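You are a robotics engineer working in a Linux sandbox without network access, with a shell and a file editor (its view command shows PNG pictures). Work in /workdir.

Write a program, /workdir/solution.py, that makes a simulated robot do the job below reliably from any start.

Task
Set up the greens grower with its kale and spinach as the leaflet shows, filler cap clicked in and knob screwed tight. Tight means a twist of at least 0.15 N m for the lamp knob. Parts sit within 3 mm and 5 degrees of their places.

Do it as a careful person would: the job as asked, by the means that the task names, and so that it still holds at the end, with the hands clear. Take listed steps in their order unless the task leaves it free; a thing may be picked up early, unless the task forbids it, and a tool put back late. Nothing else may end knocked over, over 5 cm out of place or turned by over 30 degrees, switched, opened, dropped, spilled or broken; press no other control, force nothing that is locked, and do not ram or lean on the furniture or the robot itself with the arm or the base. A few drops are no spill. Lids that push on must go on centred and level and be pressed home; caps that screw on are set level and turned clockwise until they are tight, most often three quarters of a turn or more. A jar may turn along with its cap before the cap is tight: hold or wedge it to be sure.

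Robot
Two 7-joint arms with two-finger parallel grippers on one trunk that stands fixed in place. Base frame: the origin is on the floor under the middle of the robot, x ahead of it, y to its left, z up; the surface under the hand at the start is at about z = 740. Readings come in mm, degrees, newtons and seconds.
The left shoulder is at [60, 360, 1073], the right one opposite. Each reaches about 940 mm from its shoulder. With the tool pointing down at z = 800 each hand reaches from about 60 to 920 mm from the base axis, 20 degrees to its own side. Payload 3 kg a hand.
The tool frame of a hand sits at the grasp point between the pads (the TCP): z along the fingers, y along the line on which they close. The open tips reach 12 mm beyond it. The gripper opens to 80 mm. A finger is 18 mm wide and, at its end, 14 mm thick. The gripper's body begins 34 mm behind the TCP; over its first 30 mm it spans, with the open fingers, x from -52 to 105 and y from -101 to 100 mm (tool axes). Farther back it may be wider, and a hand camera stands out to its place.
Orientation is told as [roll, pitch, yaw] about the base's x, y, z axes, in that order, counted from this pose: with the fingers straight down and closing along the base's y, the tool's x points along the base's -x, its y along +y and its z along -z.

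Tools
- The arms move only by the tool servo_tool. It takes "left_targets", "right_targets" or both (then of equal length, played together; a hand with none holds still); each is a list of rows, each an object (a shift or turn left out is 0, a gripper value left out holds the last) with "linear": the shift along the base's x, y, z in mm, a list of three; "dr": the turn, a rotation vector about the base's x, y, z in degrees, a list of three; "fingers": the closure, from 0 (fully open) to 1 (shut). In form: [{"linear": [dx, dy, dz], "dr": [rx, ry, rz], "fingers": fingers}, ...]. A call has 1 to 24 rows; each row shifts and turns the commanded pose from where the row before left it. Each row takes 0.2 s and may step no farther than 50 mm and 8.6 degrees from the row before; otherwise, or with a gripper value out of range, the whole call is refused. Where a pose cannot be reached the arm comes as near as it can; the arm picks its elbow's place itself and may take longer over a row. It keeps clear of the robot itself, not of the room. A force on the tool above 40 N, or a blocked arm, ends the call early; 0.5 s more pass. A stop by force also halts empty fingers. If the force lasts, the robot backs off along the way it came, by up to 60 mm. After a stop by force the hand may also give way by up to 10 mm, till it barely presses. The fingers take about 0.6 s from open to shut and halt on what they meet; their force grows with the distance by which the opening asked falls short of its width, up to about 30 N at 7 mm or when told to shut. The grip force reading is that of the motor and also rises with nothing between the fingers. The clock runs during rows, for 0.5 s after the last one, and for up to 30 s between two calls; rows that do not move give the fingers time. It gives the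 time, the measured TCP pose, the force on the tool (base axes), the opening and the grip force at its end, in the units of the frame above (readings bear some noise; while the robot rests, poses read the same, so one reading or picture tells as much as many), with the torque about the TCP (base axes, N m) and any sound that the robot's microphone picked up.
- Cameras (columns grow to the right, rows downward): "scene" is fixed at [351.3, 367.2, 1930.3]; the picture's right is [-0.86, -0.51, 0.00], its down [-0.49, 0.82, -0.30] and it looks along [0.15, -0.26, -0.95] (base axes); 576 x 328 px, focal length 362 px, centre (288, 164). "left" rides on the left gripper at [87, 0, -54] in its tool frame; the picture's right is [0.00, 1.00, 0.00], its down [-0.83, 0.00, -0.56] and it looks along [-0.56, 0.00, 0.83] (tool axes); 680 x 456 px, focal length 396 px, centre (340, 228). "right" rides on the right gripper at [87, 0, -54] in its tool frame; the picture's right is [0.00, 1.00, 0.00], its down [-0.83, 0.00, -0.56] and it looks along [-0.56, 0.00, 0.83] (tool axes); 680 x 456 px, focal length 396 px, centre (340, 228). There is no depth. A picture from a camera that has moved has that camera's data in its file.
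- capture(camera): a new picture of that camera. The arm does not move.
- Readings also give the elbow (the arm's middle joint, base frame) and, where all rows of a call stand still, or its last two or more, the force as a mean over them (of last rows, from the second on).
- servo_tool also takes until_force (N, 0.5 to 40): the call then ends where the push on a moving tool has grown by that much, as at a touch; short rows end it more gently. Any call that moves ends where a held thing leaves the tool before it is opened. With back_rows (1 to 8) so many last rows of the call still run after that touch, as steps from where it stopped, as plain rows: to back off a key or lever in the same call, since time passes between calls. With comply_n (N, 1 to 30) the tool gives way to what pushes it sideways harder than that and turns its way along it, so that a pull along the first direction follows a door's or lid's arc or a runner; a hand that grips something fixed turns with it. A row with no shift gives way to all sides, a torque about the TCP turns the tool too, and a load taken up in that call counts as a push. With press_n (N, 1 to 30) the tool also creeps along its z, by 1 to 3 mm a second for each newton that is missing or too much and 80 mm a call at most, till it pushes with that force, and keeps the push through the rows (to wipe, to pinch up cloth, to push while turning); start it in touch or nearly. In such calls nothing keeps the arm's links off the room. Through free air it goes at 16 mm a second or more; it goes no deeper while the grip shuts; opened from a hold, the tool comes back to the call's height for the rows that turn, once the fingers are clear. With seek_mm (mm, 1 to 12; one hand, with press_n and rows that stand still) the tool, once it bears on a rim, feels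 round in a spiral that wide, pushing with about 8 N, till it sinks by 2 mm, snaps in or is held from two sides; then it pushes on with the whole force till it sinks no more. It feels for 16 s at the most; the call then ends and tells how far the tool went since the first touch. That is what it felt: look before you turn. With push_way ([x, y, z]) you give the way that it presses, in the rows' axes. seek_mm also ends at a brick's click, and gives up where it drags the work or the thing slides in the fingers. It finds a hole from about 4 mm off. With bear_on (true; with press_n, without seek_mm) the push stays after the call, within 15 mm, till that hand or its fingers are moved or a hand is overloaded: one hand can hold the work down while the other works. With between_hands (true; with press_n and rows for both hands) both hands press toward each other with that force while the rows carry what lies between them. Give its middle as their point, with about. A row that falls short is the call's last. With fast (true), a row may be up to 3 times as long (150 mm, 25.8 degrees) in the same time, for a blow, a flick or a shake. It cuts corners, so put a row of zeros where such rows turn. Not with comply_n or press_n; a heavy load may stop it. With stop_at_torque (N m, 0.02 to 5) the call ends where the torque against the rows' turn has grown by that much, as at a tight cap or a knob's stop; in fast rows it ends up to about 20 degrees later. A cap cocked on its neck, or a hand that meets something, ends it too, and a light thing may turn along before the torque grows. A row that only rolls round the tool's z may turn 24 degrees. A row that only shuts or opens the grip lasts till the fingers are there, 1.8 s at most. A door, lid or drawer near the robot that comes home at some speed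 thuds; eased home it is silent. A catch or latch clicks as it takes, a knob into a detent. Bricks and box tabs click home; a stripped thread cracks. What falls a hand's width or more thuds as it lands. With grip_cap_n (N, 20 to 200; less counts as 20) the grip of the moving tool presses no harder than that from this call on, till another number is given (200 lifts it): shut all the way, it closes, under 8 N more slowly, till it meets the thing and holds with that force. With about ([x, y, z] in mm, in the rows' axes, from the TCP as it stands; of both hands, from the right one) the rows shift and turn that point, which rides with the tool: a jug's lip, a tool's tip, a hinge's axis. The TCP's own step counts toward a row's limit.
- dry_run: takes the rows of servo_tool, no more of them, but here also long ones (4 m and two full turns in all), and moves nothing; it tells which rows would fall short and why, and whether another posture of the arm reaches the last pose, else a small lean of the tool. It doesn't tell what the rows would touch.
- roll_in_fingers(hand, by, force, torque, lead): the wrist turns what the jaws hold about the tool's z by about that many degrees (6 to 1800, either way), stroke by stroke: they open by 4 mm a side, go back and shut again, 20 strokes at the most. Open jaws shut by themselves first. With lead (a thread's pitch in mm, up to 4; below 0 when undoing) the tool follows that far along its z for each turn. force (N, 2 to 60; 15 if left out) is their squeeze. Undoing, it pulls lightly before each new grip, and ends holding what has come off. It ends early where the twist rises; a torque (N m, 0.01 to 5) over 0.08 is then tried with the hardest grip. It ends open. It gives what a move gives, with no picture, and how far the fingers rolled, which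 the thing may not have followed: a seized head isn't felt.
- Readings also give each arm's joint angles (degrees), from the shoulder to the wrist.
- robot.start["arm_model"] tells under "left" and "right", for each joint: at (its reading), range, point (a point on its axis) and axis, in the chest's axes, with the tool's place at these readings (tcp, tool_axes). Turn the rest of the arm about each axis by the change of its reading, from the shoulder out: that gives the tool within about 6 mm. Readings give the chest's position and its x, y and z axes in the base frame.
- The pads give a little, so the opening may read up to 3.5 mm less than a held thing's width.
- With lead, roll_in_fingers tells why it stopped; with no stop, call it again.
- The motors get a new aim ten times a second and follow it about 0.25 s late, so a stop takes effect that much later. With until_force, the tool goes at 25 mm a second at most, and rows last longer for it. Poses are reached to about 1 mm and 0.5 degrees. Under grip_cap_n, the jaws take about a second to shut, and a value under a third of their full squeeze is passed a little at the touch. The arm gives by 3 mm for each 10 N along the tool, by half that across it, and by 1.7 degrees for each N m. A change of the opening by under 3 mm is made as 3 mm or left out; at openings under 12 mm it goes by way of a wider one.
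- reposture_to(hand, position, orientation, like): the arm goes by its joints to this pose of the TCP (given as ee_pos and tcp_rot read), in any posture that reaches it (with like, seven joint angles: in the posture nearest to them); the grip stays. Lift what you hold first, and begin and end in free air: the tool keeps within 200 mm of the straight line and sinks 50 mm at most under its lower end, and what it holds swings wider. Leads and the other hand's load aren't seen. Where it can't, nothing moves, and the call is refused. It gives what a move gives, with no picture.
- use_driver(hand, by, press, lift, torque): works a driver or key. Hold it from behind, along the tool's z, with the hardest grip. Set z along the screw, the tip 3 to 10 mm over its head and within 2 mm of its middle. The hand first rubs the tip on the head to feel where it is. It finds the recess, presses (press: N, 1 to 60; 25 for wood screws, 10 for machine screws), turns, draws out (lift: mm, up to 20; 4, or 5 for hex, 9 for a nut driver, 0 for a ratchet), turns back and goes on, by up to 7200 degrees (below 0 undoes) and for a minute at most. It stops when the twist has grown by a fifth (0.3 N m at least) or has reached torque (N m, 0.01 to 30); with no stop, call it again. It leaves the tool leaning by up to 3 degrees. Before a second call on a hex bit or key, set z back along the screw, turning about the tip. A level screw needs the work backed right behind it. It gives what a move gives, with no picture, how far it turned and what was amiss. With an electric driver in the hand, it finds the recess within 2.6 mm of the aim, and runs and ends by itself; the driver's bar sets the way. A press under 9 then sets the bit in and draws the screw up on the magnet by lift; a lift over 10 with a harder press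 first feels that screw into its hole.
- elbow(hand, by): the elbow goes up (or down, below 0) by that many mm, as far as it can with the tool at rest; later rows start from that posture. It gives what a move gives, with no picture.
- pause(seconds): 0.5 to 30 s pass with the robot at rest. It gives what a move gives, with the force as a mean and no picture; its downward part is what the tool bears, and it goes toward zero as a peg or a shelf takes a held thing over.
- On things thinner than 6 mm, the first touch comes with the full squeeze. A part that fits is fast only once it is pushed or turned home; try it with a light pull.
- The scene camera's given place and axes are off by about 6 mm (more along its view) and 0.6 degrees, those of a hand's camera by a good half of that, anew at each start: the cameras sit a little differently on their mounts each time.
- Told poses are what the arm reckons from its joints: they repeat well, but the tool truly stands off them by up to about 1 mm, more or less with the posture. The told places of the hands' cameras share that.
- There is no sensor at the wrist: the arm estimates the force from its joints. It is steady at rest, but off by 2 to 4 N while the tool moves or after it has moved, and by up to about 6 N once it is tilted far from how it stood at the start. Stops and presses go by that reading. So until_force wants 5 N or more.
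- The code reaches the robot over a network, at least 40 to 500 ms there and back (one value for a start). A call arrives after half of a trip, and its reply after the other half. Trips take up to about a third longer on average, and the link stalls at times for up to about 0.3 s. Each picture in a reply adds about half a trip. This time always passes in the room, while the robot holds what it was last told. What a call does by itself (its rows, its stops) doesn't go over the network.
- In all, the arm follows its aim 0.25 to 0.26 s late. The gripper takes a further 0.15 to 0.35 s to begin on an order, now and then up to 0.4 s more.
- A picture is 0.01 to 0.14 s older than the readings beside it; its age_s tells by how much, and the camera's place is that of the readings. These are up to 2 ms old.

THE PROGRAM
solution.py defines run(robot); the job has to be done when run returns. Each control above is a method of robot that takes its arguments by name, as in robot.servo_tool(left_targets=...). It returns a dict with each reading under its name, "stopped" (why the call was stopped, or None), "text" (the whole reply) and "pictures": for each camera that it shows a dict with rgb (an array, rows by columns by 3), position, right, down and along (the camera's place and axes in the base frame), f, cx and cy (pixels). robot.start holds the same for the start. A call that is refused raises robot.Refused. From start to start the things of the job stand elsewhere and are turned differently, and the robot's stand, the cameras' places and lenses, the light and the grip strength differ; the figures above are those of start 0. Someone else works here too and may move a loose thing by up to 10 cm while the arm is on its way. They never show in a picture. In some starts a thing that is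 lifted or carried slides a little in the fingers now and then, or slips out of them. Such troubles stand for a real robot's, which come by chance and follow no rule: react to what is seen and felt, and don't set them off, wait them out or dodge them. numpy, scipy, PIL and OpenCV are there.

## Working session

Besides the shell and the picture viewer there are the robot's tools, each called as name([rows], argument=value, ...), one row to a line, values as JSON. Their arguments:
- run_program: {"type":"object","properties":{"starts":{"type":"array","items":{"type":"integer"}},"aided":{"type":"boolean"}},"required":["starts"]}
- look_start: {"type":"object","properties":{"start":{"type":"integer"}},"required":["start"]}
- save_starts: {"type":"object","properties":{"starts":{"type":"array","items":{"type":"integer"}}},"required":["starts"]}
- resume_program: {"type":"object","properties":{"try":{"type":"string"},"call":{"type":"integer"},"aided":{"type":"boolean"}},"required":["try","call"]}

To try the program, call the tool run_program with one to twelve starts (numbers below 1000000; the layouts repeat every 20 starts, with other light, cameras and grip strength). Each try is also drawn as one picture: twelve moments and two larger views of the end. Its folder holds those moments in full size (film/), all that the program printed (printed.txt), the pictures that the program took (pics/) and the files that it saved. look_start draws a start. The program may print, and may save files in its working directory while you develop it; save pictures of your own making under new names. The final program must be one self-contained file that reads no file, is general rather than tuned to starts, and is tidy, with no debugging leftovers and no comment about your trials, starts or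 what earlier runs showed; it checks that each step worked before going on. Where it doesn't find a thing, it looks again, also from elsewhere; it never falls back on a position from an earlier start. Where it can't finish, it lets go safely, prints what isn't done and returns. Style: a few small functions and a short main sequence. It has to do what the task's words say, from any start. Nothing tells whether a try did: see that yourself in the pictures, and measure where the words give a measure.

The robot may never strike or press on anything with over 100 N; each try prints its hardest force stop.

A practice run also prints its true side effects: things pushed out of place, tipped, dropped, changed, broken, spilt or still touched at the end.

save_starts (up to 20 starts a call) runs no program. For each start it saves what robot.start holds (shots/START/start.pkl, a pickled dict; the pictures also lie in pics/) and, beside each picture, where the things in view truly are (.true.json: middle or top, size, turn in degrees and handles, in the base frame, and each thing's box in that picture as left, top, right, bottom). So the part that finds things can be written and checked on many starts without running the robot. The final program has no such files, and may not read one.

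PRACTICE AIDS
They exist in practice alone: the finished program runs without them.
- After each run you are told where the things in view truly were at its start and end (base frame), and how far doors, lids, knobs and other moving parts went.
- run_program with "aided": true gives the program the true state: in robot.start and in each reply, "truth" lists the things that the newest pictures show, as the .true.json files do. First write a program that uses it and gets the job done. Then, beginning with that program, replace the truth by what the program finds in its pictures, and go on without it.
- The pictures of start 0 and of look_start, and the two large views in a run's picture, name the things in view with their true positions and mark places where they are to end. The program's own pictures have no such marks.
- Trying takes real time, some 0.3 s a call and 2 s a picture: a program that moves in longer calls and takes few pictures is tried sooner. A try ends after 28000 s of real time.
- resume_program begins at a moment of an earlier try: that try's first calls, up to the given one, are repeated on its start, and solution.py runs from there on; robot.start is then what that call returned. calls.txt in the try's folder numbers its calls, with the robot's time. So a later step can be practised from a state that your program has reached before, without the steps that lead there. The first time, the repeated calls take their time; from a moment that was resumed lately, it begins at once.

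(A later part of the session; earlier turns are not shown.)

```bash
cd /workdir && cat src/5_hand.py src/2_parts.py
```

```text
# ---------------------------------------------------------------- the arms

HAND_BODY = [
    Solid([(a * x, b * 102, z) for a in (-1, 1) for b in (-1, 1) for x, z in ((24, -32), (33, -48), (33, -105))]),
    box((-54, -30), (-18, 18), (-80, -36)), box((72, 107), (-17, 17), (-77, -34)),
    box((30, 80), (-9, 9), (-92, -53)), lathe((50, -105), (90, -120), (90, -160), (60, -260))]
HAND_SKIN = np.vstack([solid.skin(step) for solid, step in zip(HAND_BODY, (10, 10, 8, 10, 18))])
LENS, SIGHT = np.array([[87, 0, -54], [-0.56, 0, 0.83]])
MARGINS, CROWDING = (0, 2, 4, 8), np.array([150, 40, 15])


def spins(axes, degrees):
    """Rotation matrices about one axis, for many angles."""
    return Rotation.from_rotvec(np.outer(degrees, axes), degrees=True).as_matrix()


class Hand:
    def __init__(self, robot, side, scene):
        self.robot, self.side, self.scene, self.reply = robot, side, scene, robot.start
        self.sign = 1 if side == "left" else -1
        self.model = {k: np.array(v, float) for k, v in robot.start["arm_model"][side].items()}
        self.chest = np.array(robot.start["chest position"], float)
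        self.shoulder = self.chest + self.model["point"][0]
        self.mount, self.woods = np.zeros(6), []
        self.rigs = []           # the camera's pose in the tool frame, as told at each picture
        self.pose = self.aim = self.read_pose()
        self.other = None        # the other hand
        self.load = None         # the thing in the fingers, posed in the tool frame
        self.width = 0           # of what the fingers are to hold
        self.source = None       # where the load was taken from
        self.heard = ""
        self.refused = []        # goals to which the arm found no way

    def reading(self, name):
        return np.array(self.reply[f"{self.side}_{name}"], float)

    def read_pose(self):
        return pose(*self.reading("ee_pos"), *self.reading("tcp_rot")) @ DOWN

    @property
    def gap(self):
        return float(self.reading("finger_gap"))

    def call(self, control, **arguments):
        """Uses one of the robot's controls; returns why it stopped, if it did."""
        try:
            self.reply = control(**arguments)
        except self.robot.Refused as refusal:
            raise Refusal(f"the robot refused: {refusal}") from None
        self.pose = self.read_pose()
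        self.heard += self.reply["text"].partition("heard")[2]
        if self.load and (self.gap < self.width - 5 or "left the tool" in str(self.reply["stopped"])):
            name, self.load, self.aim = self.load.shape.name, None, self.pose
            raise Mishap(f"the {name} slipped out")
        return self.reply["stopped"]

    def forward(self, joints):
        """The tool's places, axes and Jacobians for many sets of joint angles."""
        m = self.model
        R, t = np.tile(np.eye(3), (len(joints), 1, 1)), np.tile(self.chest, (len(joints), 1))
        points, axes = [], []
        for axis, point, angles in zip(m["axis"], m["point"], (joints - m["at"]).T):
            points.append(R @ point + t), axes.append(R @ axis)
            R = R @ spins(axis, angles)
            t = points[-1] - R @ point
        tip, points, axes = R @ m["tcp"] + t, np.stack(points, 1), np.stack(axes, 1)
        jacobian = np.concatenate([np.cross(axes, tip[:, None] - points) / 300, axes], 2)
        return tip, R @ m["tool_axes"].T, jacobian.transpose(0, 2, 1)

    def admits(self, poses):
        """Which tool poses keep the wrist off the robot's body, and are like none that was refused."""
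        wrists = poses[:, :3, 3] - 250 * poses[:, :3, 2]
        fine = (length(wrists - self.shoulder * [1, -1, 1]) > 230) & (length(wrists[:, :2]) > 200)
        for T in self.refused:
            fine &= abs((poses - T) / [0.25, 0.25, 0.25, 40]).max((1, 2)) > 1
        return fine

    def postures(self, poses):
        """Elbow-up joint angles for each pose, and how awkward they are (inf if out of reach)."""
        goals = np.repeat(np.array(poses), 3, axis=0)
        low, high = self.model["range"].T + [[8], [-8]]
        joints = np.tile([0.0, 15, 0, 120, 0, 60, 0], (len(goals), 1))
        joints[:, 0] = -self.sign * heading((goals[:, :3, 3] - self.shoulder).T)
        joints[:, 6] = np.tile([-150, -45, 60], len(poses))
        for _ in range(40):
            tip, R, J = self.forward(joints)
            error = np.c_[(goals[:, :3, 3] - tip) / 300,
                          Rotation.from_matrix(goals[:, :3, :3] @ R.transpose(0, 2, 1)).as_rotvec()]
            relax = (-np.radians(joints) * [0, 0, 0.4, 0, 0.05, 0, 0])[..., None]
            Jt = J.transpose(0, 2, 1)
            step = relax + Jt @ np.linalg.solve(J @ Jt + 1e-4 * np.eye(6), error[..., None] - J @ relax)
            step = np.degrees(step[..., 0])
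            joints = np.clip(joints + step / np.maximum(1, abs(step).max(1, keepdims=True) / 25), low, high)
        cramped = np.maximum(0, 25 - np.minimum(joints - low, high - joints)).sum(1)
        cost = abs(joints) @ [0, 0, 1, 0, 0.2, 0, 0.1] + 2 * cramped
        cost = np.where((length(error) < 3e-3) & self.admits(goals), cost, np.inf).reshape(-1, 3)
        return joints.reshape(-1, 3, 7)[np.arange(len(cost)), cost.argmin(1)], cost.min(1)

    def cruising_height(self, tool, load=None):
        """The height at which the hand and its load pass over all the parts."""
        points = np.vstack([HAND_SKIN, [0, 0, 30]] + ([apply(load.pose, load.shape.corners)] if load else []))
        return self.scene.top + 60 - (points @ tool[2, :3]).min()

    def costs(self, poses, gap, but=(), load=None):
        """How ill each tool pose suits: inf if it is out of reach or the hand would touch something."""
        top = self.scene.obstacles(but) + 1
        skin = np.vstack([HAND_SKIN] + [finger.skin(4) for finger in fingers(gap)])
        points = np.array([apply(T, skin) for T in poses])
        under = cells(points)
        tight = np.array([(points[..., 2] < cv2.dilate(top, disc(m))[under]).any(1) for m in MARGINS])
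        cost = np.where(tight[0], np.inf, CROWDING @ tight[1:])
        free = np.flatnonzero(~tight[0])
        if len(free):
            low = [poses[i] for i in free]
            high = [shifted(T, UP * max(60, self.cruising_height(T, load) - T[2, 3])) for T in low]
            cost[free] += self.postures(low + high)[1].reshape(2, -1).max(0)
        return cost

    def reposture(self, goal):
        joints, cost = self.postures([goal])
        if np.isinf(cost[0]):
            raise Refusal("a pose is out of reach")
        angles = Rotation.from_matrix((goal @ DOWN)[:3, :3]).as_euler("xyz", degrees=True)
        stopped = self.call(self.robot.reposture_to, hand=self.side, position=goal[:3, 3].tolist(),
                            orientation=angles.tolist(), like=joints[0].tolist())
        self.aim = self.pose if stopped else goal
        if stopped:
            raise Mishap(stopped)

    def upright(self, tool):
        """A pose near this one, above everything, with the fingers straight down."""
        spot = apply(tool, [0, 0, -60])[:2]
        down = pose(*spot, yaw=heading(spot - self.shoulder[:2])) @ DOWN
        return shifted(down, UP * (self.cruising_height(down, self.load) + 30))

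    def swing(self, goal):
        """Goes through free air by the joints; if they find no way to or from a leaning pose, by upright ones."""
        detour = [self.upright(T) for T in (self.aim, goal) if tilt(T) < 145]
        for way in [[goal]] + [detour + [goal]] * bool(detour):
            with contextlib.suppress(Refusal):
                for T in way:
                    self.reposture(T)
                return
        self.refused.append(goal)
        raise Refusal("the arm finds no way")

    def servo(self, rows, **options):
        return self.call(self.robot.servo_tool, **{f"{self.side}_targets": rows}, **options)

    def move(self, goal, step=40, **options):
        """Goes straight to the goal; returns why it stopped short, if it did."""
        shift, turn = goal[:3, 3] - self.aim[:3, 3], turn_between(self.aim, goal)
        count = int(max(length(shift) / step, length(turn) / 8)) + 1
        row = {"linear": (shift / count).tolist(), "dr": (turn / count).tolist()}
        for done in range(0, count, 24):
            stopped = self.servo([row] * min(24, count - done), **options)
            if stopped:
                self.aim = self.pose
                return stopped
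        self.aim = goal
        return None

    def go(self, goal, step=40, **options):
        stopped = self.move(goal, step, **options)
        if stopped:
            raise Mishap(stopped)

    def lift(self, by, step=40):
        self.go(shifted(self.aim, UP * by), step)

    def cruise(self, goal):
        """Up above everything and across till it is over the goal."""
        here, there = (self.cruising_height(T, self.load) for T in (self.aim, goal))
        if self.aim[2, 3] < here - 2:
            self.lift(here - self.aim[2, 3])
        self.swing(shifted(goal, UP * max(0, there - goal[2, 3])))

    def park(self):
        goal = pose(380, 540 * self.sign, 1060) @ DOWN
        if length((self.aim - goal)[:3, 3]) > 20:
            self.cruise(goal)

    def travel(self, goal):
        """Goes to above the goal, once the other hand, if it is idle, is out of the way."""
        if not self.other.load:
            self.other.park()
        self.cruise(goal)

    def open(self, gap):
        self.load = None
        self.servo([{"fingers": float(np.clip(1 - gap / 80, 0, 1))}])

    def shut(self, force=200):
        self.servo([{"fingers": 1.0}, {}], grip_cap_n=force)

    def press(self, force, seconds=0.6, **options):
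        """Pushes straight down with that force."""
        self.servo([{}] * int(seconds / 0.2 + 0.5), press_n=force, push_way=[0, 0, -1], **options)
        self.aim = self.pose

    def look(self):
        """Takes a picture; its place gives the tool's pose with less noise than the readings do."""
        picture = self.robot.capture(camera=self.side)["pictures"][self.side]
        self.rigs.append(inv(self.read_pose()) @ camera_pose(picture))
        self.pose = camera_pose(picture) @ inv(np.mean(self.rigs, axis=0))
        return View(picture, self.mount, self.woods, self.pose, self.gap)

    def eyeing(self, point, distance, yaw, pitch):
        """The tool pose, above everything, at which its camera looks at the point from at least that far."""
        tool = pose(pitch=pitch, yaw=yaw) @ DOWN
        lens, sight = apply(tool, [LENS, SIGHT])
        distance = max(distance, (point[2] - lens[2] - self.cruising_height(tool)) / sight[2])
        return shifted(tool, point - lens - distance * sight)


BRIGHT, DARK, ANY = np.array([[0.5, 0.5, 0.7], [-0.58, -0.58, -0.58], [0, 0, 0]])


@dataclass(eq=False)
class Shape:
    """What a kind of part looks like, in its own frame, with z up as it is to stand."""
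    name: str
    colour: str
    solids: list
    tones: list = ()                             # how the first solids' outlines stand out in RGB
    marks: list = field(default_factory=list)    # (level loop, tone of its inside)
    turns: int = 0                               # its symmetry about z; 0 if it is round
    leans: tuple = (0,)                          # the tilts at which it is laid out
    props: float = 0                             # how high above its mat it is laid out
    rough: float = 0.4                           # how far it may differ from its solids
    bulk: list = None                            # the bodies that show its colour

    def __post_init__(self):
        self.bulk = self.bulk or self.solids
        self.corners = np.vstack([s.corners for s in self.solids])
        low, high = self.corners.min(0), self.corners.max(0)
        self.middle, self.size = (low + high) / 2, length(high - low)
        self.skin = np.vstack([s.skin(5) for s in self.solids] + [self.solids[0].corners.mean(0)])
        self.probes = np.vstack([0.8 * s.skin(self.size / 15) + 0.2 * s.corners.mean(0) for s in self.bulk])

    def distance(self, points):
        return np.min([s.distance(points) for s in self.solids], axis=0)


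def ring(outer, inner, z):
    """A flat ring as a chain of small bodies."""
    rims = np.stack([circle(r, z + dz, sides=12) for r in (outer + .5, inner) for dz in (-3, 3)], 1)
    return [Solid(np.vstack([a, b])) for a, b in zip(rims, np.roll(rims, 1, 0))]


BASKET_HOLES = [(x, 18) for x in (-90, -30, 30, 90)]
GAUGE_HOLE, FILLER_HOLE = (-80, -33), (80, -33)
HOLES = [(17.1, xy) for xy in BASKET_HOLES] + [(5.4, GAUGE_HOLE), (12.7, FILLER_HOLE)]
PUMP_FRAME, SOCKET = (0, -25), (0, 78)

TANK = Shape(
    "tank", "white", turns=1,
    solids=[box((-130, 130), (-60, 60), (0, 7)), box((-16, 16), (60, 94), (0, 62))]
    + [box((-130, 130), (56 * s, 60 * s), (0, 70)) for s in (-1, 1)]
    + [box((126 * s, 130 * s), (-60, 60), (0, 70)) for s in (-1, 1)],
    bulk=[box((-130, 130), (-60, 60), (50, 70)), box((-16, 16), (60, 94), (50, 62))],
    marks=[(oblong(260, 120, 70), BRIGHT), (oblong(252, 112, 70), -BRIGHT),
           (oblong(16.8, 16.8, 62, *SOCKET), DARK), (oblong(32, 32, 62, *SOCKET), BRIGHT)])
DECK = Shape(
    "deck", "green", turns=1, tones=[(-0.6, 0.75, -0.25)],
    solids=[box((-130, 130), (-60, 60), (-5, 0)), box((-125, 125), (-55, 55), (-12, -5)),
            box((-25, 25), (-40, -28), (0, 22))],
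    bulk=[box((-130, 130), (-60, 60), (-5, 0))],
    marks=[(oblong(260, 120, 0), (-0.55, 0.83, 0))] + [(circle(r, 0, *xy), ANY) for r, xy in HOLES])
LAMP = Shape(
    "lamp", "white", turns=1, tones=[ANY] * 3,
    solids=[box((-15, 15), (-15, 15), (0, 24)), box((-12, 12), (-36, -15), (0, 12)),
            box((-110, 110), (-90, -36), (1, 11))],
    marks=[(oblong(11.9, 11.9, 24), DARK)])
POST = Shape(
    "post", "white", turns=4, leans=(90,), props=7, tones=[ANY] * 3,
    solids=[box((-8, 8), (-8, 8), (0, 170)), box((-5.5, 5.5), (-5.5, 5.5), (170, 193)),
            lathe((3, 193), (3, 205))])
NOZZLE = lathe((4.2, 34), (4.2, 46))
PUMP = Shape(
    "pump", "blue", turns=2, tones=[(-0.8, -0.6, 0.1), DARK], bulk=[box((-22, 22), (-17, 17), (0, 34))],
    marks=[(circle(4.2, 46), ANY)],
    solids=[Solid([(a * x, b * y, z) for a in (-1, 1) for b in (-1, 1) for x, y, z in (
        (21.5, 14.8, 2), (19.7, 16.6, 2), (19.7, 14.8, 0), (21.5, 14.8, 32), (19.7, 16.6, 32), (19.7, 14.8, 34))]),
        NOZZLE])
BASKET = Shape(
    "basket", "dark", leans=(0, 78), tones=[DARK] * 3,
    solids=[lathe((12, 0), (13.1, 2), (16.4, 40)), lathe((21.8, 40), (21.8, 43)), lathe((17.8, 43), (17.8, 52))])
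LEAVES = lathe((9, 54), (13, 60), (11, 65))
PLUG = Shape(
    "plug", "peat", leans=(0, 86), tones=[DARK], bulk=[lathe((9.3, 0), (12.2, 44))],
    solids=[lathe((9.3, 0), (12.6, 50)), LEAVES])
DOME = Shape(
    "dome", "ring", tones=[ANY], solids=[lathe((21.9, 0), (21.9, 29.8), (19, 36.1))],
    bulk=ring(22, 18.85, 3), marks=[(circle(22, 3), BRIGHT), (circle(18.85, 3), -BRIGHT)])
GAUGE = Shape(
    "gauge", "red", leans=(0, 86), tones=[(0.4, -0.7, -0.6), (0.1, -0.3, 0.95)], bulk=[lathe((9, 56), (9, 72))],
    solids=[lathe((8.3, 56), (8.8, 56.5), (8.8, 71.5), (8.3, 72)), lathe((3.5, 0), (5, 3), (5, 56))],
    marks=[(circle(5, z + 0.7 * side), side * BRIGHT) for z in (17.4, 29.4, 41.4) for side in (-1, 1)])
CAP = Shape(
    "filler cap", "yellow", tones=[(0.5, 0.3, -0.8)] * 2,
    solids=[lathe((16.9, 7.3), (16.9, 18.8), (16, 19.7)), lathe((10, 0), (11.8, 7.3))])
KNOB = Shape("knob", "dark", tones=[DARK], solids=[lathe((14.5, 0), (14.5, 19.5))], rough=0.8)
# Small features that tell which way up a part is: their shape, their pose on it, and how obliquely they still show.
TELLTALES = {
    PUMP: (Shape("nozzle", "dark", [NOZZLE], [DARK], PUMP.marks), pose(), 100),
    CAP: (Shape("spigot", "yellow", [lathe((11, -1), (11, 0))], marks=[(circle(11, 0), ANY)]), pose(roll=180), 65),
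    KNOB: (Shape("hole", "dark", [lathe((3.3, -1), (3.3, 0))], marks=[(circle(3.3, 0), DARK)]), pose(roll=180), 65)}


@dataclass(eq=False)
class Thing:
    shape: Shape
    pose: np.ndarray
    support: float = 0.0     # the share of its edges that the pictures bore out
    edges: int = 0           # how many points of its edges were in view
    greenness: float = 0.0   # of a plug's leaves: above zero for spinach, below for kale
    seat: object = None      # where it is fitted

    @property
    def middle(self):
        return apply(self.pose, self.shape.middle)

    @property
    def bottom(self):
        return apply(self.pose, self.shape.corners)[:, 2].min()

    @property
    def top(self):
        return apply(self.pose, self.shape.corners)[:, 2].max()

    @property
    def lying(self):
        return tilt(self.pose) > 45


def bodies_of(things):
    return [(thing.pose, solid) for thing in things for solid in thing.shape.solids]
```

```bash
cd /workdir && ls runs/029_start119 runs/029_start119/film; ls runs/029_start119/pics | wc -l; head -c 1500 runs/029_start119/calls.txt; cat c2.py
```

```text
runs/029_start119:
calls.txt
film
film.png
pics
printed.txt
solution.py

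runs/029_start119/film:
00_0s.png
01_45s.png
02_97s.png
03_142s.png
04_178s.png
05_242s.png
06_337s.png
07_425s.png
08_532s.png
09_663s.png
10_905s.png
11_1115s.png
298
1 1.8 s reposture_to
2 3.2 s reposture_to
3 3.3 s capture
4 5.8 s reposture_to
5 5.9 s capture
6 8.5 s reposture_to
7 8.6 s capture
8 12.1 s reposture_to
9 12.2 s capture
10 17.0 s reposture_to
11 17.1 s capture
12 37.4 s reposture_to
13 37.5 s capture
14 40.3 s reposture_to
15 40.4 s capture
16 45.1 s reposture_to
17 45.2 s capture
18 72.8 s reposture_to
19 75.6 s reposture_to
20 75.7 s capture
21 78.5 s reposture_to
22 78.6 s capture
23 83.3 s reposture_to
24 83.4 s capture
25 85.9 s reposture_to
26 86.0 s capture
27 88.8 s reposture_to
28 88.9 s capture
29 92.2 s reposture_to
30 92.3 s capture
31 97.1 s reposture_to
32 97.2 s capture
33 101.2 s reposture_to
34 101.3 s capture
35 121.1 s reposture_to
36 122.3 s servo_tool
37 123.3 s servo_tool
38 123.4 s capture
39 124.3 s servo_tool
40 126.1 s servo_tool
41 128.1 s servo_tool
42 129.3 s servo_tool
43 130.5 s servo_tool
44 133.3 s reposture_to
45 133.4 s capture
46 134.7 s servo_tool
47 134.8 s capture
48 135.9 s servo_tool
49 138.4 s servo_tool
50 139.5 s servo_tool
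51 140.9 s servo_tool
52 141.0 s capture
53 142.3 s servo_tool
54 144.8 s reposture_to
55 147.4 s reposture_to
56 147.5 s capture
57 150.4 s reposture_to
58 150.5 s capture
59 152.2 s reposture_to
60 153.6 s servo_tool
61 154.8 s servo_tool
62 155.0 s capture
63 155.9 s servo_tool
64 157.7 s servo_tool
65 159.1 s servo_tool
66 160.3 s servo_tool
67 161.6 s servo_tool
68 165.6 s reposture_to
69 165.7 s capture
70 166.9 s servo_tool
71 167.1 s capture
72 168.1 s from dv import *
import sys
run,cam,lo,hi=sys.argv[1:5]
V=rawviews(run,cam,int(lo),int(hi));print([v.n for v in V])
sheet('a',[v.rgb.astype(np.uint8) for v in V[:30]],6,.45,[v.n for v in V])
```

View /workdir/runs/029_start119/film.png

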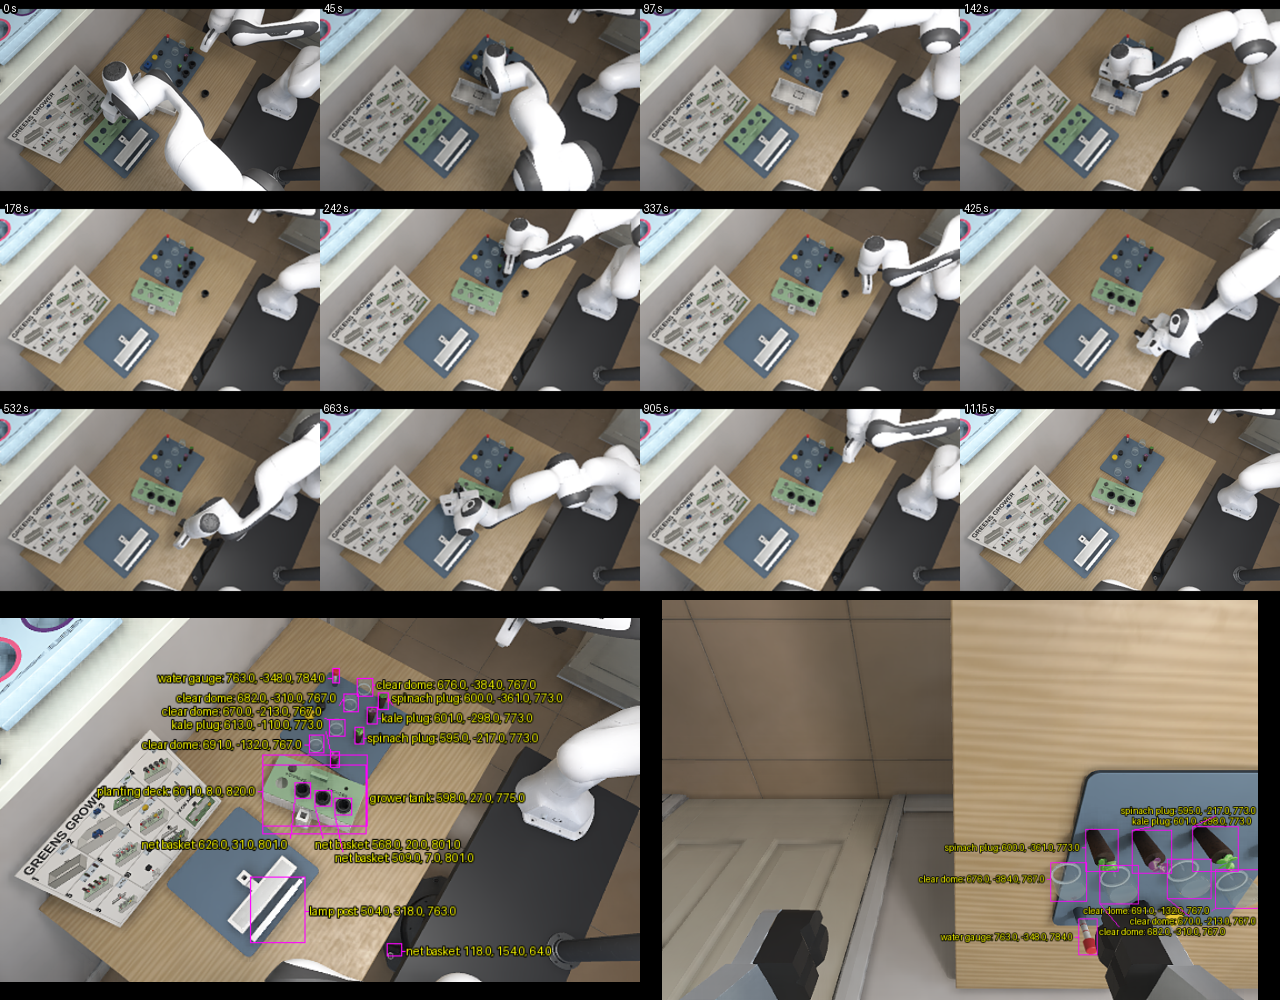

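```bash
cd /workdir && awk '{printf "%s:%s:%s ", $1,$2,substr($4,1,3)}' runs/029_start119/calls.txt | cut -c900-6500; echo; ls runs/029_start119/pics | grep png | tr '\n' ' '; cat dv.py
```

```text
r 74:171.7:ser 75:173.1:ser 76:173.2:cap 77:174.9:ser 78:177.5:rep 79:179.6:rep 80:180.6:ser 81:181.6:ser 82:181.7:cap 83:182.7:ser 84:184.5:ser 85:185.9:ser 86:187.3:ser 87:188.6:ser 88:189.8:ser 89:191.5:rep 90:192.7:ser 91:192.8:cap 92:195.6:rep 93:195.7:cap 94:198.4:rep 95:198.5:cap 96:201.1:rep 97:201.2:cap 98:205.6:rep 99:205.7:cap 100:228.7:rep 101:228.8:cap 102:231.3:rep 103:231.4:cap 104:235.6:rep 105:235.7:cap 106:241.6:rep 107:243.0:ser 108:244.0:ser 109:244.1:cap 110:245.0:ser 111:246.8:ser 112:248.7:ser 113:249.9:ser 114:251.2:ser 115:252.6:rep 116:252.7:cap 117:253.8:ser 118:253.9:cap 119:255.0:ser 120:258.4:ser 121:259.6:ser 122:261.0:ser 123:261.1:cap 124:263.1:ser 125:265.0:rep 126:266.6:ser 127:267.6:ser 128:267.6:cap 129:268.7:ser 130:270.5:ser 131:272.4:ser 132:273.6:ser 133:274.8:ser 134:276.4:rep 135:276.6:cap 136:277.7:ser 137:277.8:cap 138:278.9:ser 139:282.3:ser 140:283.5:ser 141:284.9:ser 142:285.0:cap 143:286.8:ser 144:289.1:rep 145:289.9:ser 146:290.9:ser 147:291.0:cap 148:291.9:ser 149:293.7:ser 150:295.4:ser 151:296.6:ser 152:297.9:ser 153:299.9:rep 154:301.3:ser 155:301.4:cap 156:304.2:rep 157:304.3:cap 158:307.3:rep 159:307.4:cap 160:310.0:rep 161:310.1:cap 162:313.1:rep 163:313.2:cap 164:336.8:rep 165:336.9:cap 166:339.4:rep 167:339.5:cap 168:343.8:rep 169:343.9:cap 170:349.0:rep 171:350.4:ser 172:351.4:ser 173:351.5:cap 174:352.4:ser 175:354.2:ser 176:356.1:ser 177:357.3:ser 178:358.7:ser 179:361.4:rep 180:361.5:cap 181:362.8:ser 182:362.9:cap 183:364.2:ser 184:367.6:ser 185:368.8:ser 186:370.2:ser 187:370.4:cap 188:381.2:ser 189:384.8:rep 190:385.6:ser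 191:386.8:ser 192:387.0:cap 193:387.9:ser 194:389.8:ser 195:391.4:ser 196:392.6:ser 197:394.7:ser 198:399.7:rep 199:401.8:ser 200:404.2:ser 201:405.2:ser 202:406.4:ser 203:408.0:ser 204:410.3:rep 205:411.5:ser 206:411.6:cap 207:414.1:rep 208:414.2:cap 209:418.4:rep 210:418.5:cap 211:425.1:rep 212:426.3:ser 213:427.5:ser 214:427.6:cap 215:428.5:ser 216:430.3:ser 217:432.2:ser 218:433.6:ser 219:435.3:ser 220:437.8:rep 221:439.2:ser 222:439.3:cap 223:442.1:rep 224:442.2:cap 225:444.9:rep 226:445.0:cap 227:447.8:rep 228:447.9:cap 229:452.3:rep 230:452.4:cap 231:479.7:rep 232:479.8:cap 233:482.3:rep 234:482.4:cap 235:486.6:rep 236:486.7:cap 237:496.3:rep 238:497.7:ser 239:498.9:ser 240:499.0:cap 241:500.0:ser 242:501.8:ser 243:503.5:ser 244:505.2:ser 245:506.4:ser 246:507.7:ser 247:510.2:rep 248:511.4:ser 249:511.5:cap 250:514.3:rep 251:514.4:cap 252:517.2:rep 253:517.3:cap 254:519.9:rep 255:520.0:cap 256:524.4:rep 257:524.5:cap 258:532.2:rep 259:533.5:ser 260:534.7:ser 261:534.8:cap 262:535.7:ser 263:537.5:ser 264:539.4:ser 265:541.4:ser 266:542.6:ser 267:543.9:ser 268:546.4:rep 269:547.6:ser 270:547.7:cap 271:550.5:rep 272:550.6:cap 273:553.4:rep 274:553.5:cap 275:556.1:rep 276:556.2:cap 277:560.6:rep 278:560.7:cap 279:569.5:rep 280:570.7:ser 281:571.9:ser 282:572.0:cap 283:573.0:ser 284:575.0:ser 285:576.4:ser 286:577.6:ser 287:579.0:ser 288:583.5:rep 289:584.5:ser 290:588.6:rep 291:590.0:ser 292:590.1:cap 293:596.3:rep 294:596.4:cap 295:599.5:rep 296:601.0:ser 297:602.1:ser 298:603.8:ser 299:604.7:ser 300:608.7:rep 301:608.8:cap 302:612.3:rep 303:616.0:rep 304:616.0:cap 305:619.1:rep 306:620.6:ser 307:622.0:ser 308:629.5:ser 309:631.0:ser 310:631.9:ser 311:635.8:rep 312:635.9:cap 313:639.0:rep 314:642.7:rep 315:642.8:cap 316:645.8:rep 317:647.1:ser 318:649.1:ser 319:663.1:ser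 320:664.8:ser 321:665.8:ser 322:670.4:rep 323:671.8:ser 324:673.8:ser 325:675.0:ser 326:676.4:ser 327:677.7:ser 328:680.2:rep 329:681.6:ser 330:681.7:cap 331:684.5:rep 332:684.6:cap 333:687.8:rep 334:687.9:cap 335:690.5:rep 336:690.6:cap 337:695.1:rep 338:695.2:cap 339:701.6:rep 340:702.8:ser 341:704.0:ser 342:704.1:cap 343:705.5:ser 344:708.0:rep 345:709.4:ser 346:709.5:cap 347:712.3:rep 348:712.4:cap 349:715.2:rep 350:715.3:cap 351:718.0:rep 352:718.0:cap 353:722.4:rep 354:722.5:cap 355:742.3:rep 356:742.4:cap 357:744.9:rep 358:745.0:cap 359:749.2:rep 360:749.3:cap 361:758.6:rep 362:759.8:ser 363:761.0:ser 364:761.1:cap 365:762.5:ser 366:764.4:rep 367:765.6:ser 368:765.7:cap 369:768.5:rep 370:768.6:cap 371:771.4:rep 372:771.5:cap 373:774.1:rep 374:774.2:cap 375:778.6:rep 376:778.7:cap 377:811.3:rep 378:811.4:cap 379:814.1:rep 380:814.2:cap 381:818.4:rep 382:818.5:cap 383:828.6:rep 384:829.9:ser 385:831.1:ser 386:831.2:cap 387:832.0:ser 388:833.9:ser 389:835.8:ser 390:837.0:ser 391:838.6:ser 392:841.0:rep 393:842.4:ser 394:842.5:cap 395:845.3:rep 396:845.4:cap 397:848.2:rep 398:848.3:cap 399:851.0:rep 400:851.0:cap 401:855.4:rep 402:855.5:cap 403:886.9:rep 404:887.0:cap 405:889.6:rep 406:889.7:cap 407:892.3:rep 408:892.4:cap 409:905.1:rep 410:905.2:cap 411:908.1:rep 412:908.2:cap 413:911.4:rep 414:911.5:cap 415:916.3:rep 416:916.4:cap 417:920.5:rep 418:920.5:cap 419:952.8:rep 420:952.9:cap 421:955.5:rep 422:955.6:cap 423:959.9:rep 424:960.0:cap 425:965.2:rep 426:965.3:cap 427:967.4:rep 428:967.5:cap 429:970.5:rep 430:970.6:cap 431:973.9:rep 432:974.0:cap 433:976.6:rep 434:976.7:cap 435:979.8:rep 436:979.9:cap 437:983.4:rep 438:983.5:cap 439:1015.9:rep 440:1017.6:rep 441:1017.7:cap 442:1019.6:rep 443:1019.7:cap 444:1021.5:rep 445:1021.6:cap 446:1025.0:rep 447:1025.1:cap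 448:1029.9:rep 449:1030.0:cap 450:1062.9:rep 451:1063.0:cap 452:1065.8:rep 453:1065.9:cap 454:1069.9:rep 455:1070.0:cap 456:1072.6:rep 457:1072.7:cap 458:1075.3:rep 459:1075.4:cap 460:1081.5:rep 461:1081.6:cap 462:1114.9:rep 

000_left.png 000_right.png 000_scene.png 003_left.png 006_left.png 008_left.png 011_left.png 013_left.png 016_left.png 018_left.png 021_left.png 025_right.png 028_right.png 030_right.png 033_right.png 035_right.png 038_right.png 040_right.png 043_right.png 048_right.png 056_right.png 058_right.png 064_right.png 069_left.png 072_left.png 076_left.png 084_left.png 086_left.png 092_left.png 099_right.png 109_right.png 111_right.png 114_right.png 116_right.png 118_right.png 121_right.png 123_right.png 125_right.png 130_right.png 137_right.png 139_right.png 145_right.png 150_right.png 158_right.png 160_right.png 166_right.png 171_right.png 180_right.png 182_right.png 184_right.png 186_right.png 188_right.png 191_right.png 193_right.png 195_right.png 199_right.png 207_right.png 209_right.png 214_right.png 220_right.png 235_right.png 237_right.png 239_right.png 244_right.png 252_right.png 254_right.png 256_right.png 259_right.png 261_right.png 264_right.png 266_right.png 268_right.png 272_right.png 282_right.png 284_right.png 286_right.png 288_right.png 290_right.png 295_right.png 304_right.png 306_right.png 308_right.png 310_right.png 313_right.png 317_right.png 327_left.png 330_left.png 337_left.png 341_left.png 350_left.png 354_left.png 370_right.png 372_right.png 374_right.png 376_right.png 378_right.png 383_right.png 387_right.png 389_right.png 391_right.png 393_right.png 395_right.png 398_right.png 400_right.png 402_right.png 406_right.png 410_right.png 412_right.png 414_right.png 416_right.png 418_right.png 421_right.png 423_right.png 425_right.png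 429_right.png 437_right.png 439_right.png 441_right.png 443_right.png 446_right.png 448_right.png 450_right.png 452_right.png 455_right.png 457_right.png 459_right.png 461_right.png 463_right.png 466_right.png 468_right.png 470_right.png 472_right.png 474_right.png 476_right.png 478_right.png 480_right.png 482_right.png 484_right.png 488_left.png 490_left.png 492_left.png 494_left.png 496_left.png 498_left.png 500_left.png 503_left.png 505_left.png 507_left.png 509_left.png import glob as _g,time
note=print
for _f in sorted(_g.glob('/workdir/src/[1-9]*.py')): exec(compile(open(_f).read(),_f,'exec'))
from util import *
def brief(t,views=None): return (t.shape.name[:3], *t.middle.round().astype(int).tolist(), round(tilt(t.pose)), round(float(merit(t, views) if views else t.support), 2))
DOWN=np.diag([-1.,1,-1,1])
def mkviews(s,cam,P=None,run=None,gap=80):
    run=run or rundir(s,6 if s<32 else 7)
    try: st=pickle.load(open(f'/workdir/runs/{run}/start.pkl','rb'))
    except: st=load(s)
    mount=np.zeros(6);woods=[]
    T=pose(*st[cam+'_ee_pos'],*st[cam+'_tcp_rot'])@DOWN
    rel=inv(View(st['pictures'][cam],mount,[],T,80).told)@T
    out=[]
    for p in P or survey(s,cam):
        out.append(View(p,mount,woods,camera_pose(p)@rel,gap))
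    return out
NAMES={'grower tank':TANK,'water pump':PUMP,'planting deck':DECK,'net basket':BASKET,'kale plug':PLUG,'spinach plug':PLUG,'clear dome':DOME,'water gauge':GAUGE,'lamp hood':LAMP,'filler cap':CAP}
def draw(view,things,k=2,others=()):
    im=cv2.resize(view.rgb.astype(np.uint8),None,fx=k,fy=k,interpolation=cv2.INTER_CUBIC)
    for t in things:
        X,n,tn=visible_edges(t,view,others)
        if not len(X): continue
        uv=view.project(X);d=edge_offsets(view,uv,n,tn,2)
        for u,e in zip(uv,d): cv2.circle(im,tuple(np.round(((u+.5)*k-.5)*4).astype(int)),4,(0,255,0) if abs(e)<1.2 else (255,0,0),-1,cv2.LINE_AA,2)
    return im
SHAPES={s.name:s for s in (TANK,DECK,LAMP,POST,PUMP,BASKET,PLUG,DOME,GAUGE,CAP,KNOB)}
def recs(run):
    run=glob.glob(f'/workdir/runs/{run}*')[0] if not run.startswith('/') else run
    R={r['n']:r for r in pickle.load(open(run+'/views.pkl','rb'))}
    files=[f for f in sorted(glob.glob(run+'/pics/*.png'),key=lambda f:int(os.path.basename(f).split('_')[0])) if not os.path.basename(f).startswith('000_') and 'scene' not in f]
    for r,f in zip(list(R.values())[::-1],files[::-1]): r['file']=f
    return R
_WOODS={}
def view_of(r,mount=None):
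    p=dict(r['pic']);p['rgb']=np.array(Image.open(r['file']).convert('RGB'))
    v=View(p,r['mount'].copy() if mount is None else mount,_WOODS.setdefault((os.path.dirname(r['file']),r['side']),[]),r['tool'],r['gap']);v.n=r['n'];return v
def show(run,ns,k=1.5,cols=2,which='after',crop=None,name='a'):
    R=recs(run);ims=[]
    for n in ns:
        r=R[n];v=view_of(r)
        im=cv2.resize(v.rgb.astype(np.uint8),None,fx=k,fy=k,interpolation=cv2.INTER_CUBIC)
        for f in r['fits']:
            t=Thing(SHAPES[f['name']],f[which]);X,nn,tn=visible_edges(t,v,[Thing(SHAPES[a],b) for a,b in f['others']])
            if not len(X): continue
            uv=v.project(X);d=edge_offsets(v,uv,nn,tn,2)
            for u,e in zip(uv,d): cv2.circle(im,tuple(np.round(((u+.5)*k-.5)*4).astype(int)),4,(0,255,0) if abs(e)<1.2 else (255,0,0),-1,cv2.LINE_AA,2)
        if crop: im=im[int(crop[1]*k):int(crop[3]*k),int(crop[0]*k):int(crop[2]*k)]
        ims.append(im)
    sheet(name,ims,cols,1,ns)
def measure(make,p0,poses,viewsets,doubt,pdoubt=1.,others=None,reaches=(5,3,2,2),W=30):
    """Fits shape parameters; poses[i] is seen in viewsets[i]."""
    p=np.array(p0,float);poses=[T.copy() for T in poses];n=len(poses);m=len(p)
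    dd=np.r_[np.tile(doubt,n),np.broadcast_to(pdoubt,m)].astype(float);drift=np.zeros(len(dd))
    for reach in reaches:
        sh=make(*p);alt=[make(*(p+.05*np.eye(m)[j])) for j in range(m)];O=[];S=[]
        for i,(T,V) in enumerate(zip(poses,viewsets)):
            for v in V:
                oth=others[i] if others else ()
                t=Thing(sh,T);off,bt,bc=edge_equations(t,v,oth,reach)
                if not len(off): continue
                X,N,_=visible_edges(t,v,oth);uv=v.project(X);rows=np.zeros((len(off),len(dd)));rows[:,6*i:6*i+6]=bt
                for j,a in enumerate(alt):
                    X2,N2,_=visible_edges(Thing(a,T),v,oth)
                    if not len(X2): continue
                    u2=v.project(X2);k=(length(uv[:,None]-u2[None])+20*length(N[:,None]-N2[None])).argmin(1)
                    g=((u2[k]-uv)*N).sum(1)/.05;g[(length(u2[k]-uv)>2)|(abs(g)>12)]=0;rows[:,6*n+j]=g
                O.append(off);S.append(rows)
        O=np.concatenate(O);S=np.vstack(S);good=~np.isnan(O);O=O[good];S=S[good];step=np.zeros(len(dd))
        for _ in range(6):
            Wt=.2*S.T/(1+((O-S@step)/(reach/3))**2);step=np.linalg.solve(Wt@S+np.diag(dd**-2),Wt@O-drift/dd**2)
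        drift+=step;p+=step[6*n:]
        for i in range(n):
            c=Thing(sh,poses[i]).middle;poses[i]=shifted(motion(step[6*i:6*i+6])@shifted(poses[i],-c),c)
    print('params',p.round(2),'med res %.2f'%np.median(abs(O-S@step)),len(O));return p,poses
def state(run,k):
    import zlib
    d=pickle.loads(zlib.decompress(open(glob.glob(f'/workdir/runs/{run}*')[0]+'/state%02d.z'%k,'rb').read()));sc=Scene();sc.__dict__.update(d['maps'])
    sc.loose,sc.grower=([Thing(SHAPES[x[0]],*x[1:3],0,x[3]) for x in d[q]] for q in('loose','grower'));H=[]
    for side in('left','right'):
        h=Hand.__new__(Hand);h.__dict__.update(d['hands'][side]);h.scene=sc;h.load=None;h.__dict__.setdefault('refused',[]);h.__dict__.setdefault('rigs',[]);h.__dict__.setdefault('woods',[]);h.pose=h.read_pose();H.append(h)
    H[0].other,H[1].other=H[1],H[0]
    return sc,*H
def rawviews(run,cam,lo=1,hi=9999,mount=None,gap=80):
    run=os.path.basename(glob.glob(f'/workdir/runs/{run}*')[0]);st=load(0);mount=np.zeros(6) if mount is None else mount;woods=[]
    rel=inv(camera_pose(st['pictures'][cam]))@pose(*st[cam+'_ee_pos'],*st[cam+'_tcp_rot'])@DOWN;out=[]
    for f in sorted(glob.glob(f'/workdir/runs/{run}/pics/*_{cam}.png')):
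        n=int(os.path.basename(f).split('_')[0])
        if lo<=n<=hi:
            p=json.load(open(f[:-4]+'.json'));p['rgb']=np.array(Image.open(f).convert('RGB'));v=View(p,mount,woods,camera_pose(p)@rel,gap);v.n=n;out.append(v)
    return out
```

```bash
cd /workdir && python3 c2.py 029_start119 right 95 262
```

```text
[99, 109, 111, 114, 116, 118, 121, 123, 125, 130, 137, 139, 145, 150, 158, 160, 166, 171, 180, 182, 184, 186, 188, 191, 193, 195, 199, 207, 209, 214, 220, 235, 237, 239, 244, 252, 254, 256, 259, 261]
```

View /workdir/v/a.png

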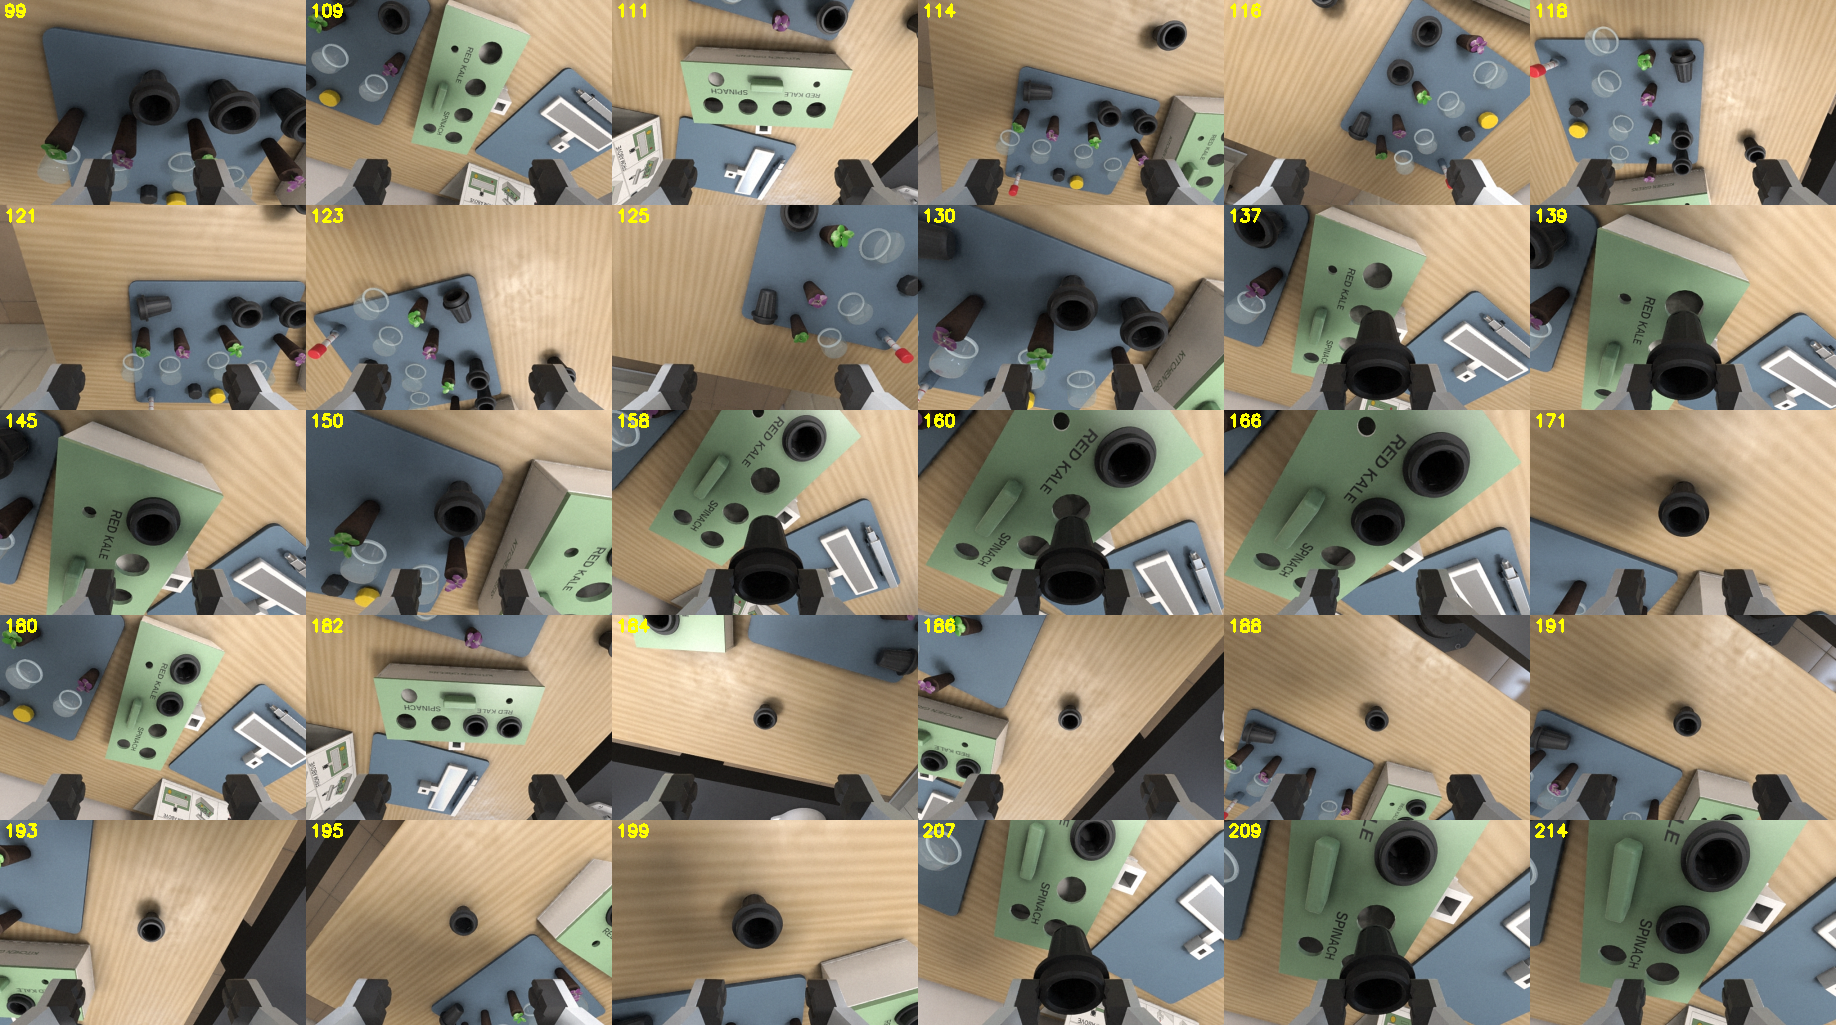

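```bash
cd /workdir && python3 c2.py 029_start119 right 215 395
```

```text
[220, 235, 237, 239, 244, 252, 254, 256, 259, 261, 264, 266, 268, 272, 282, 284, 286, 288, 290, 295, 304, 306, 308, 310, 313, 317, 370, 372, 374, 376, 378, 383, 387, 389, 391, 393, 395]
```

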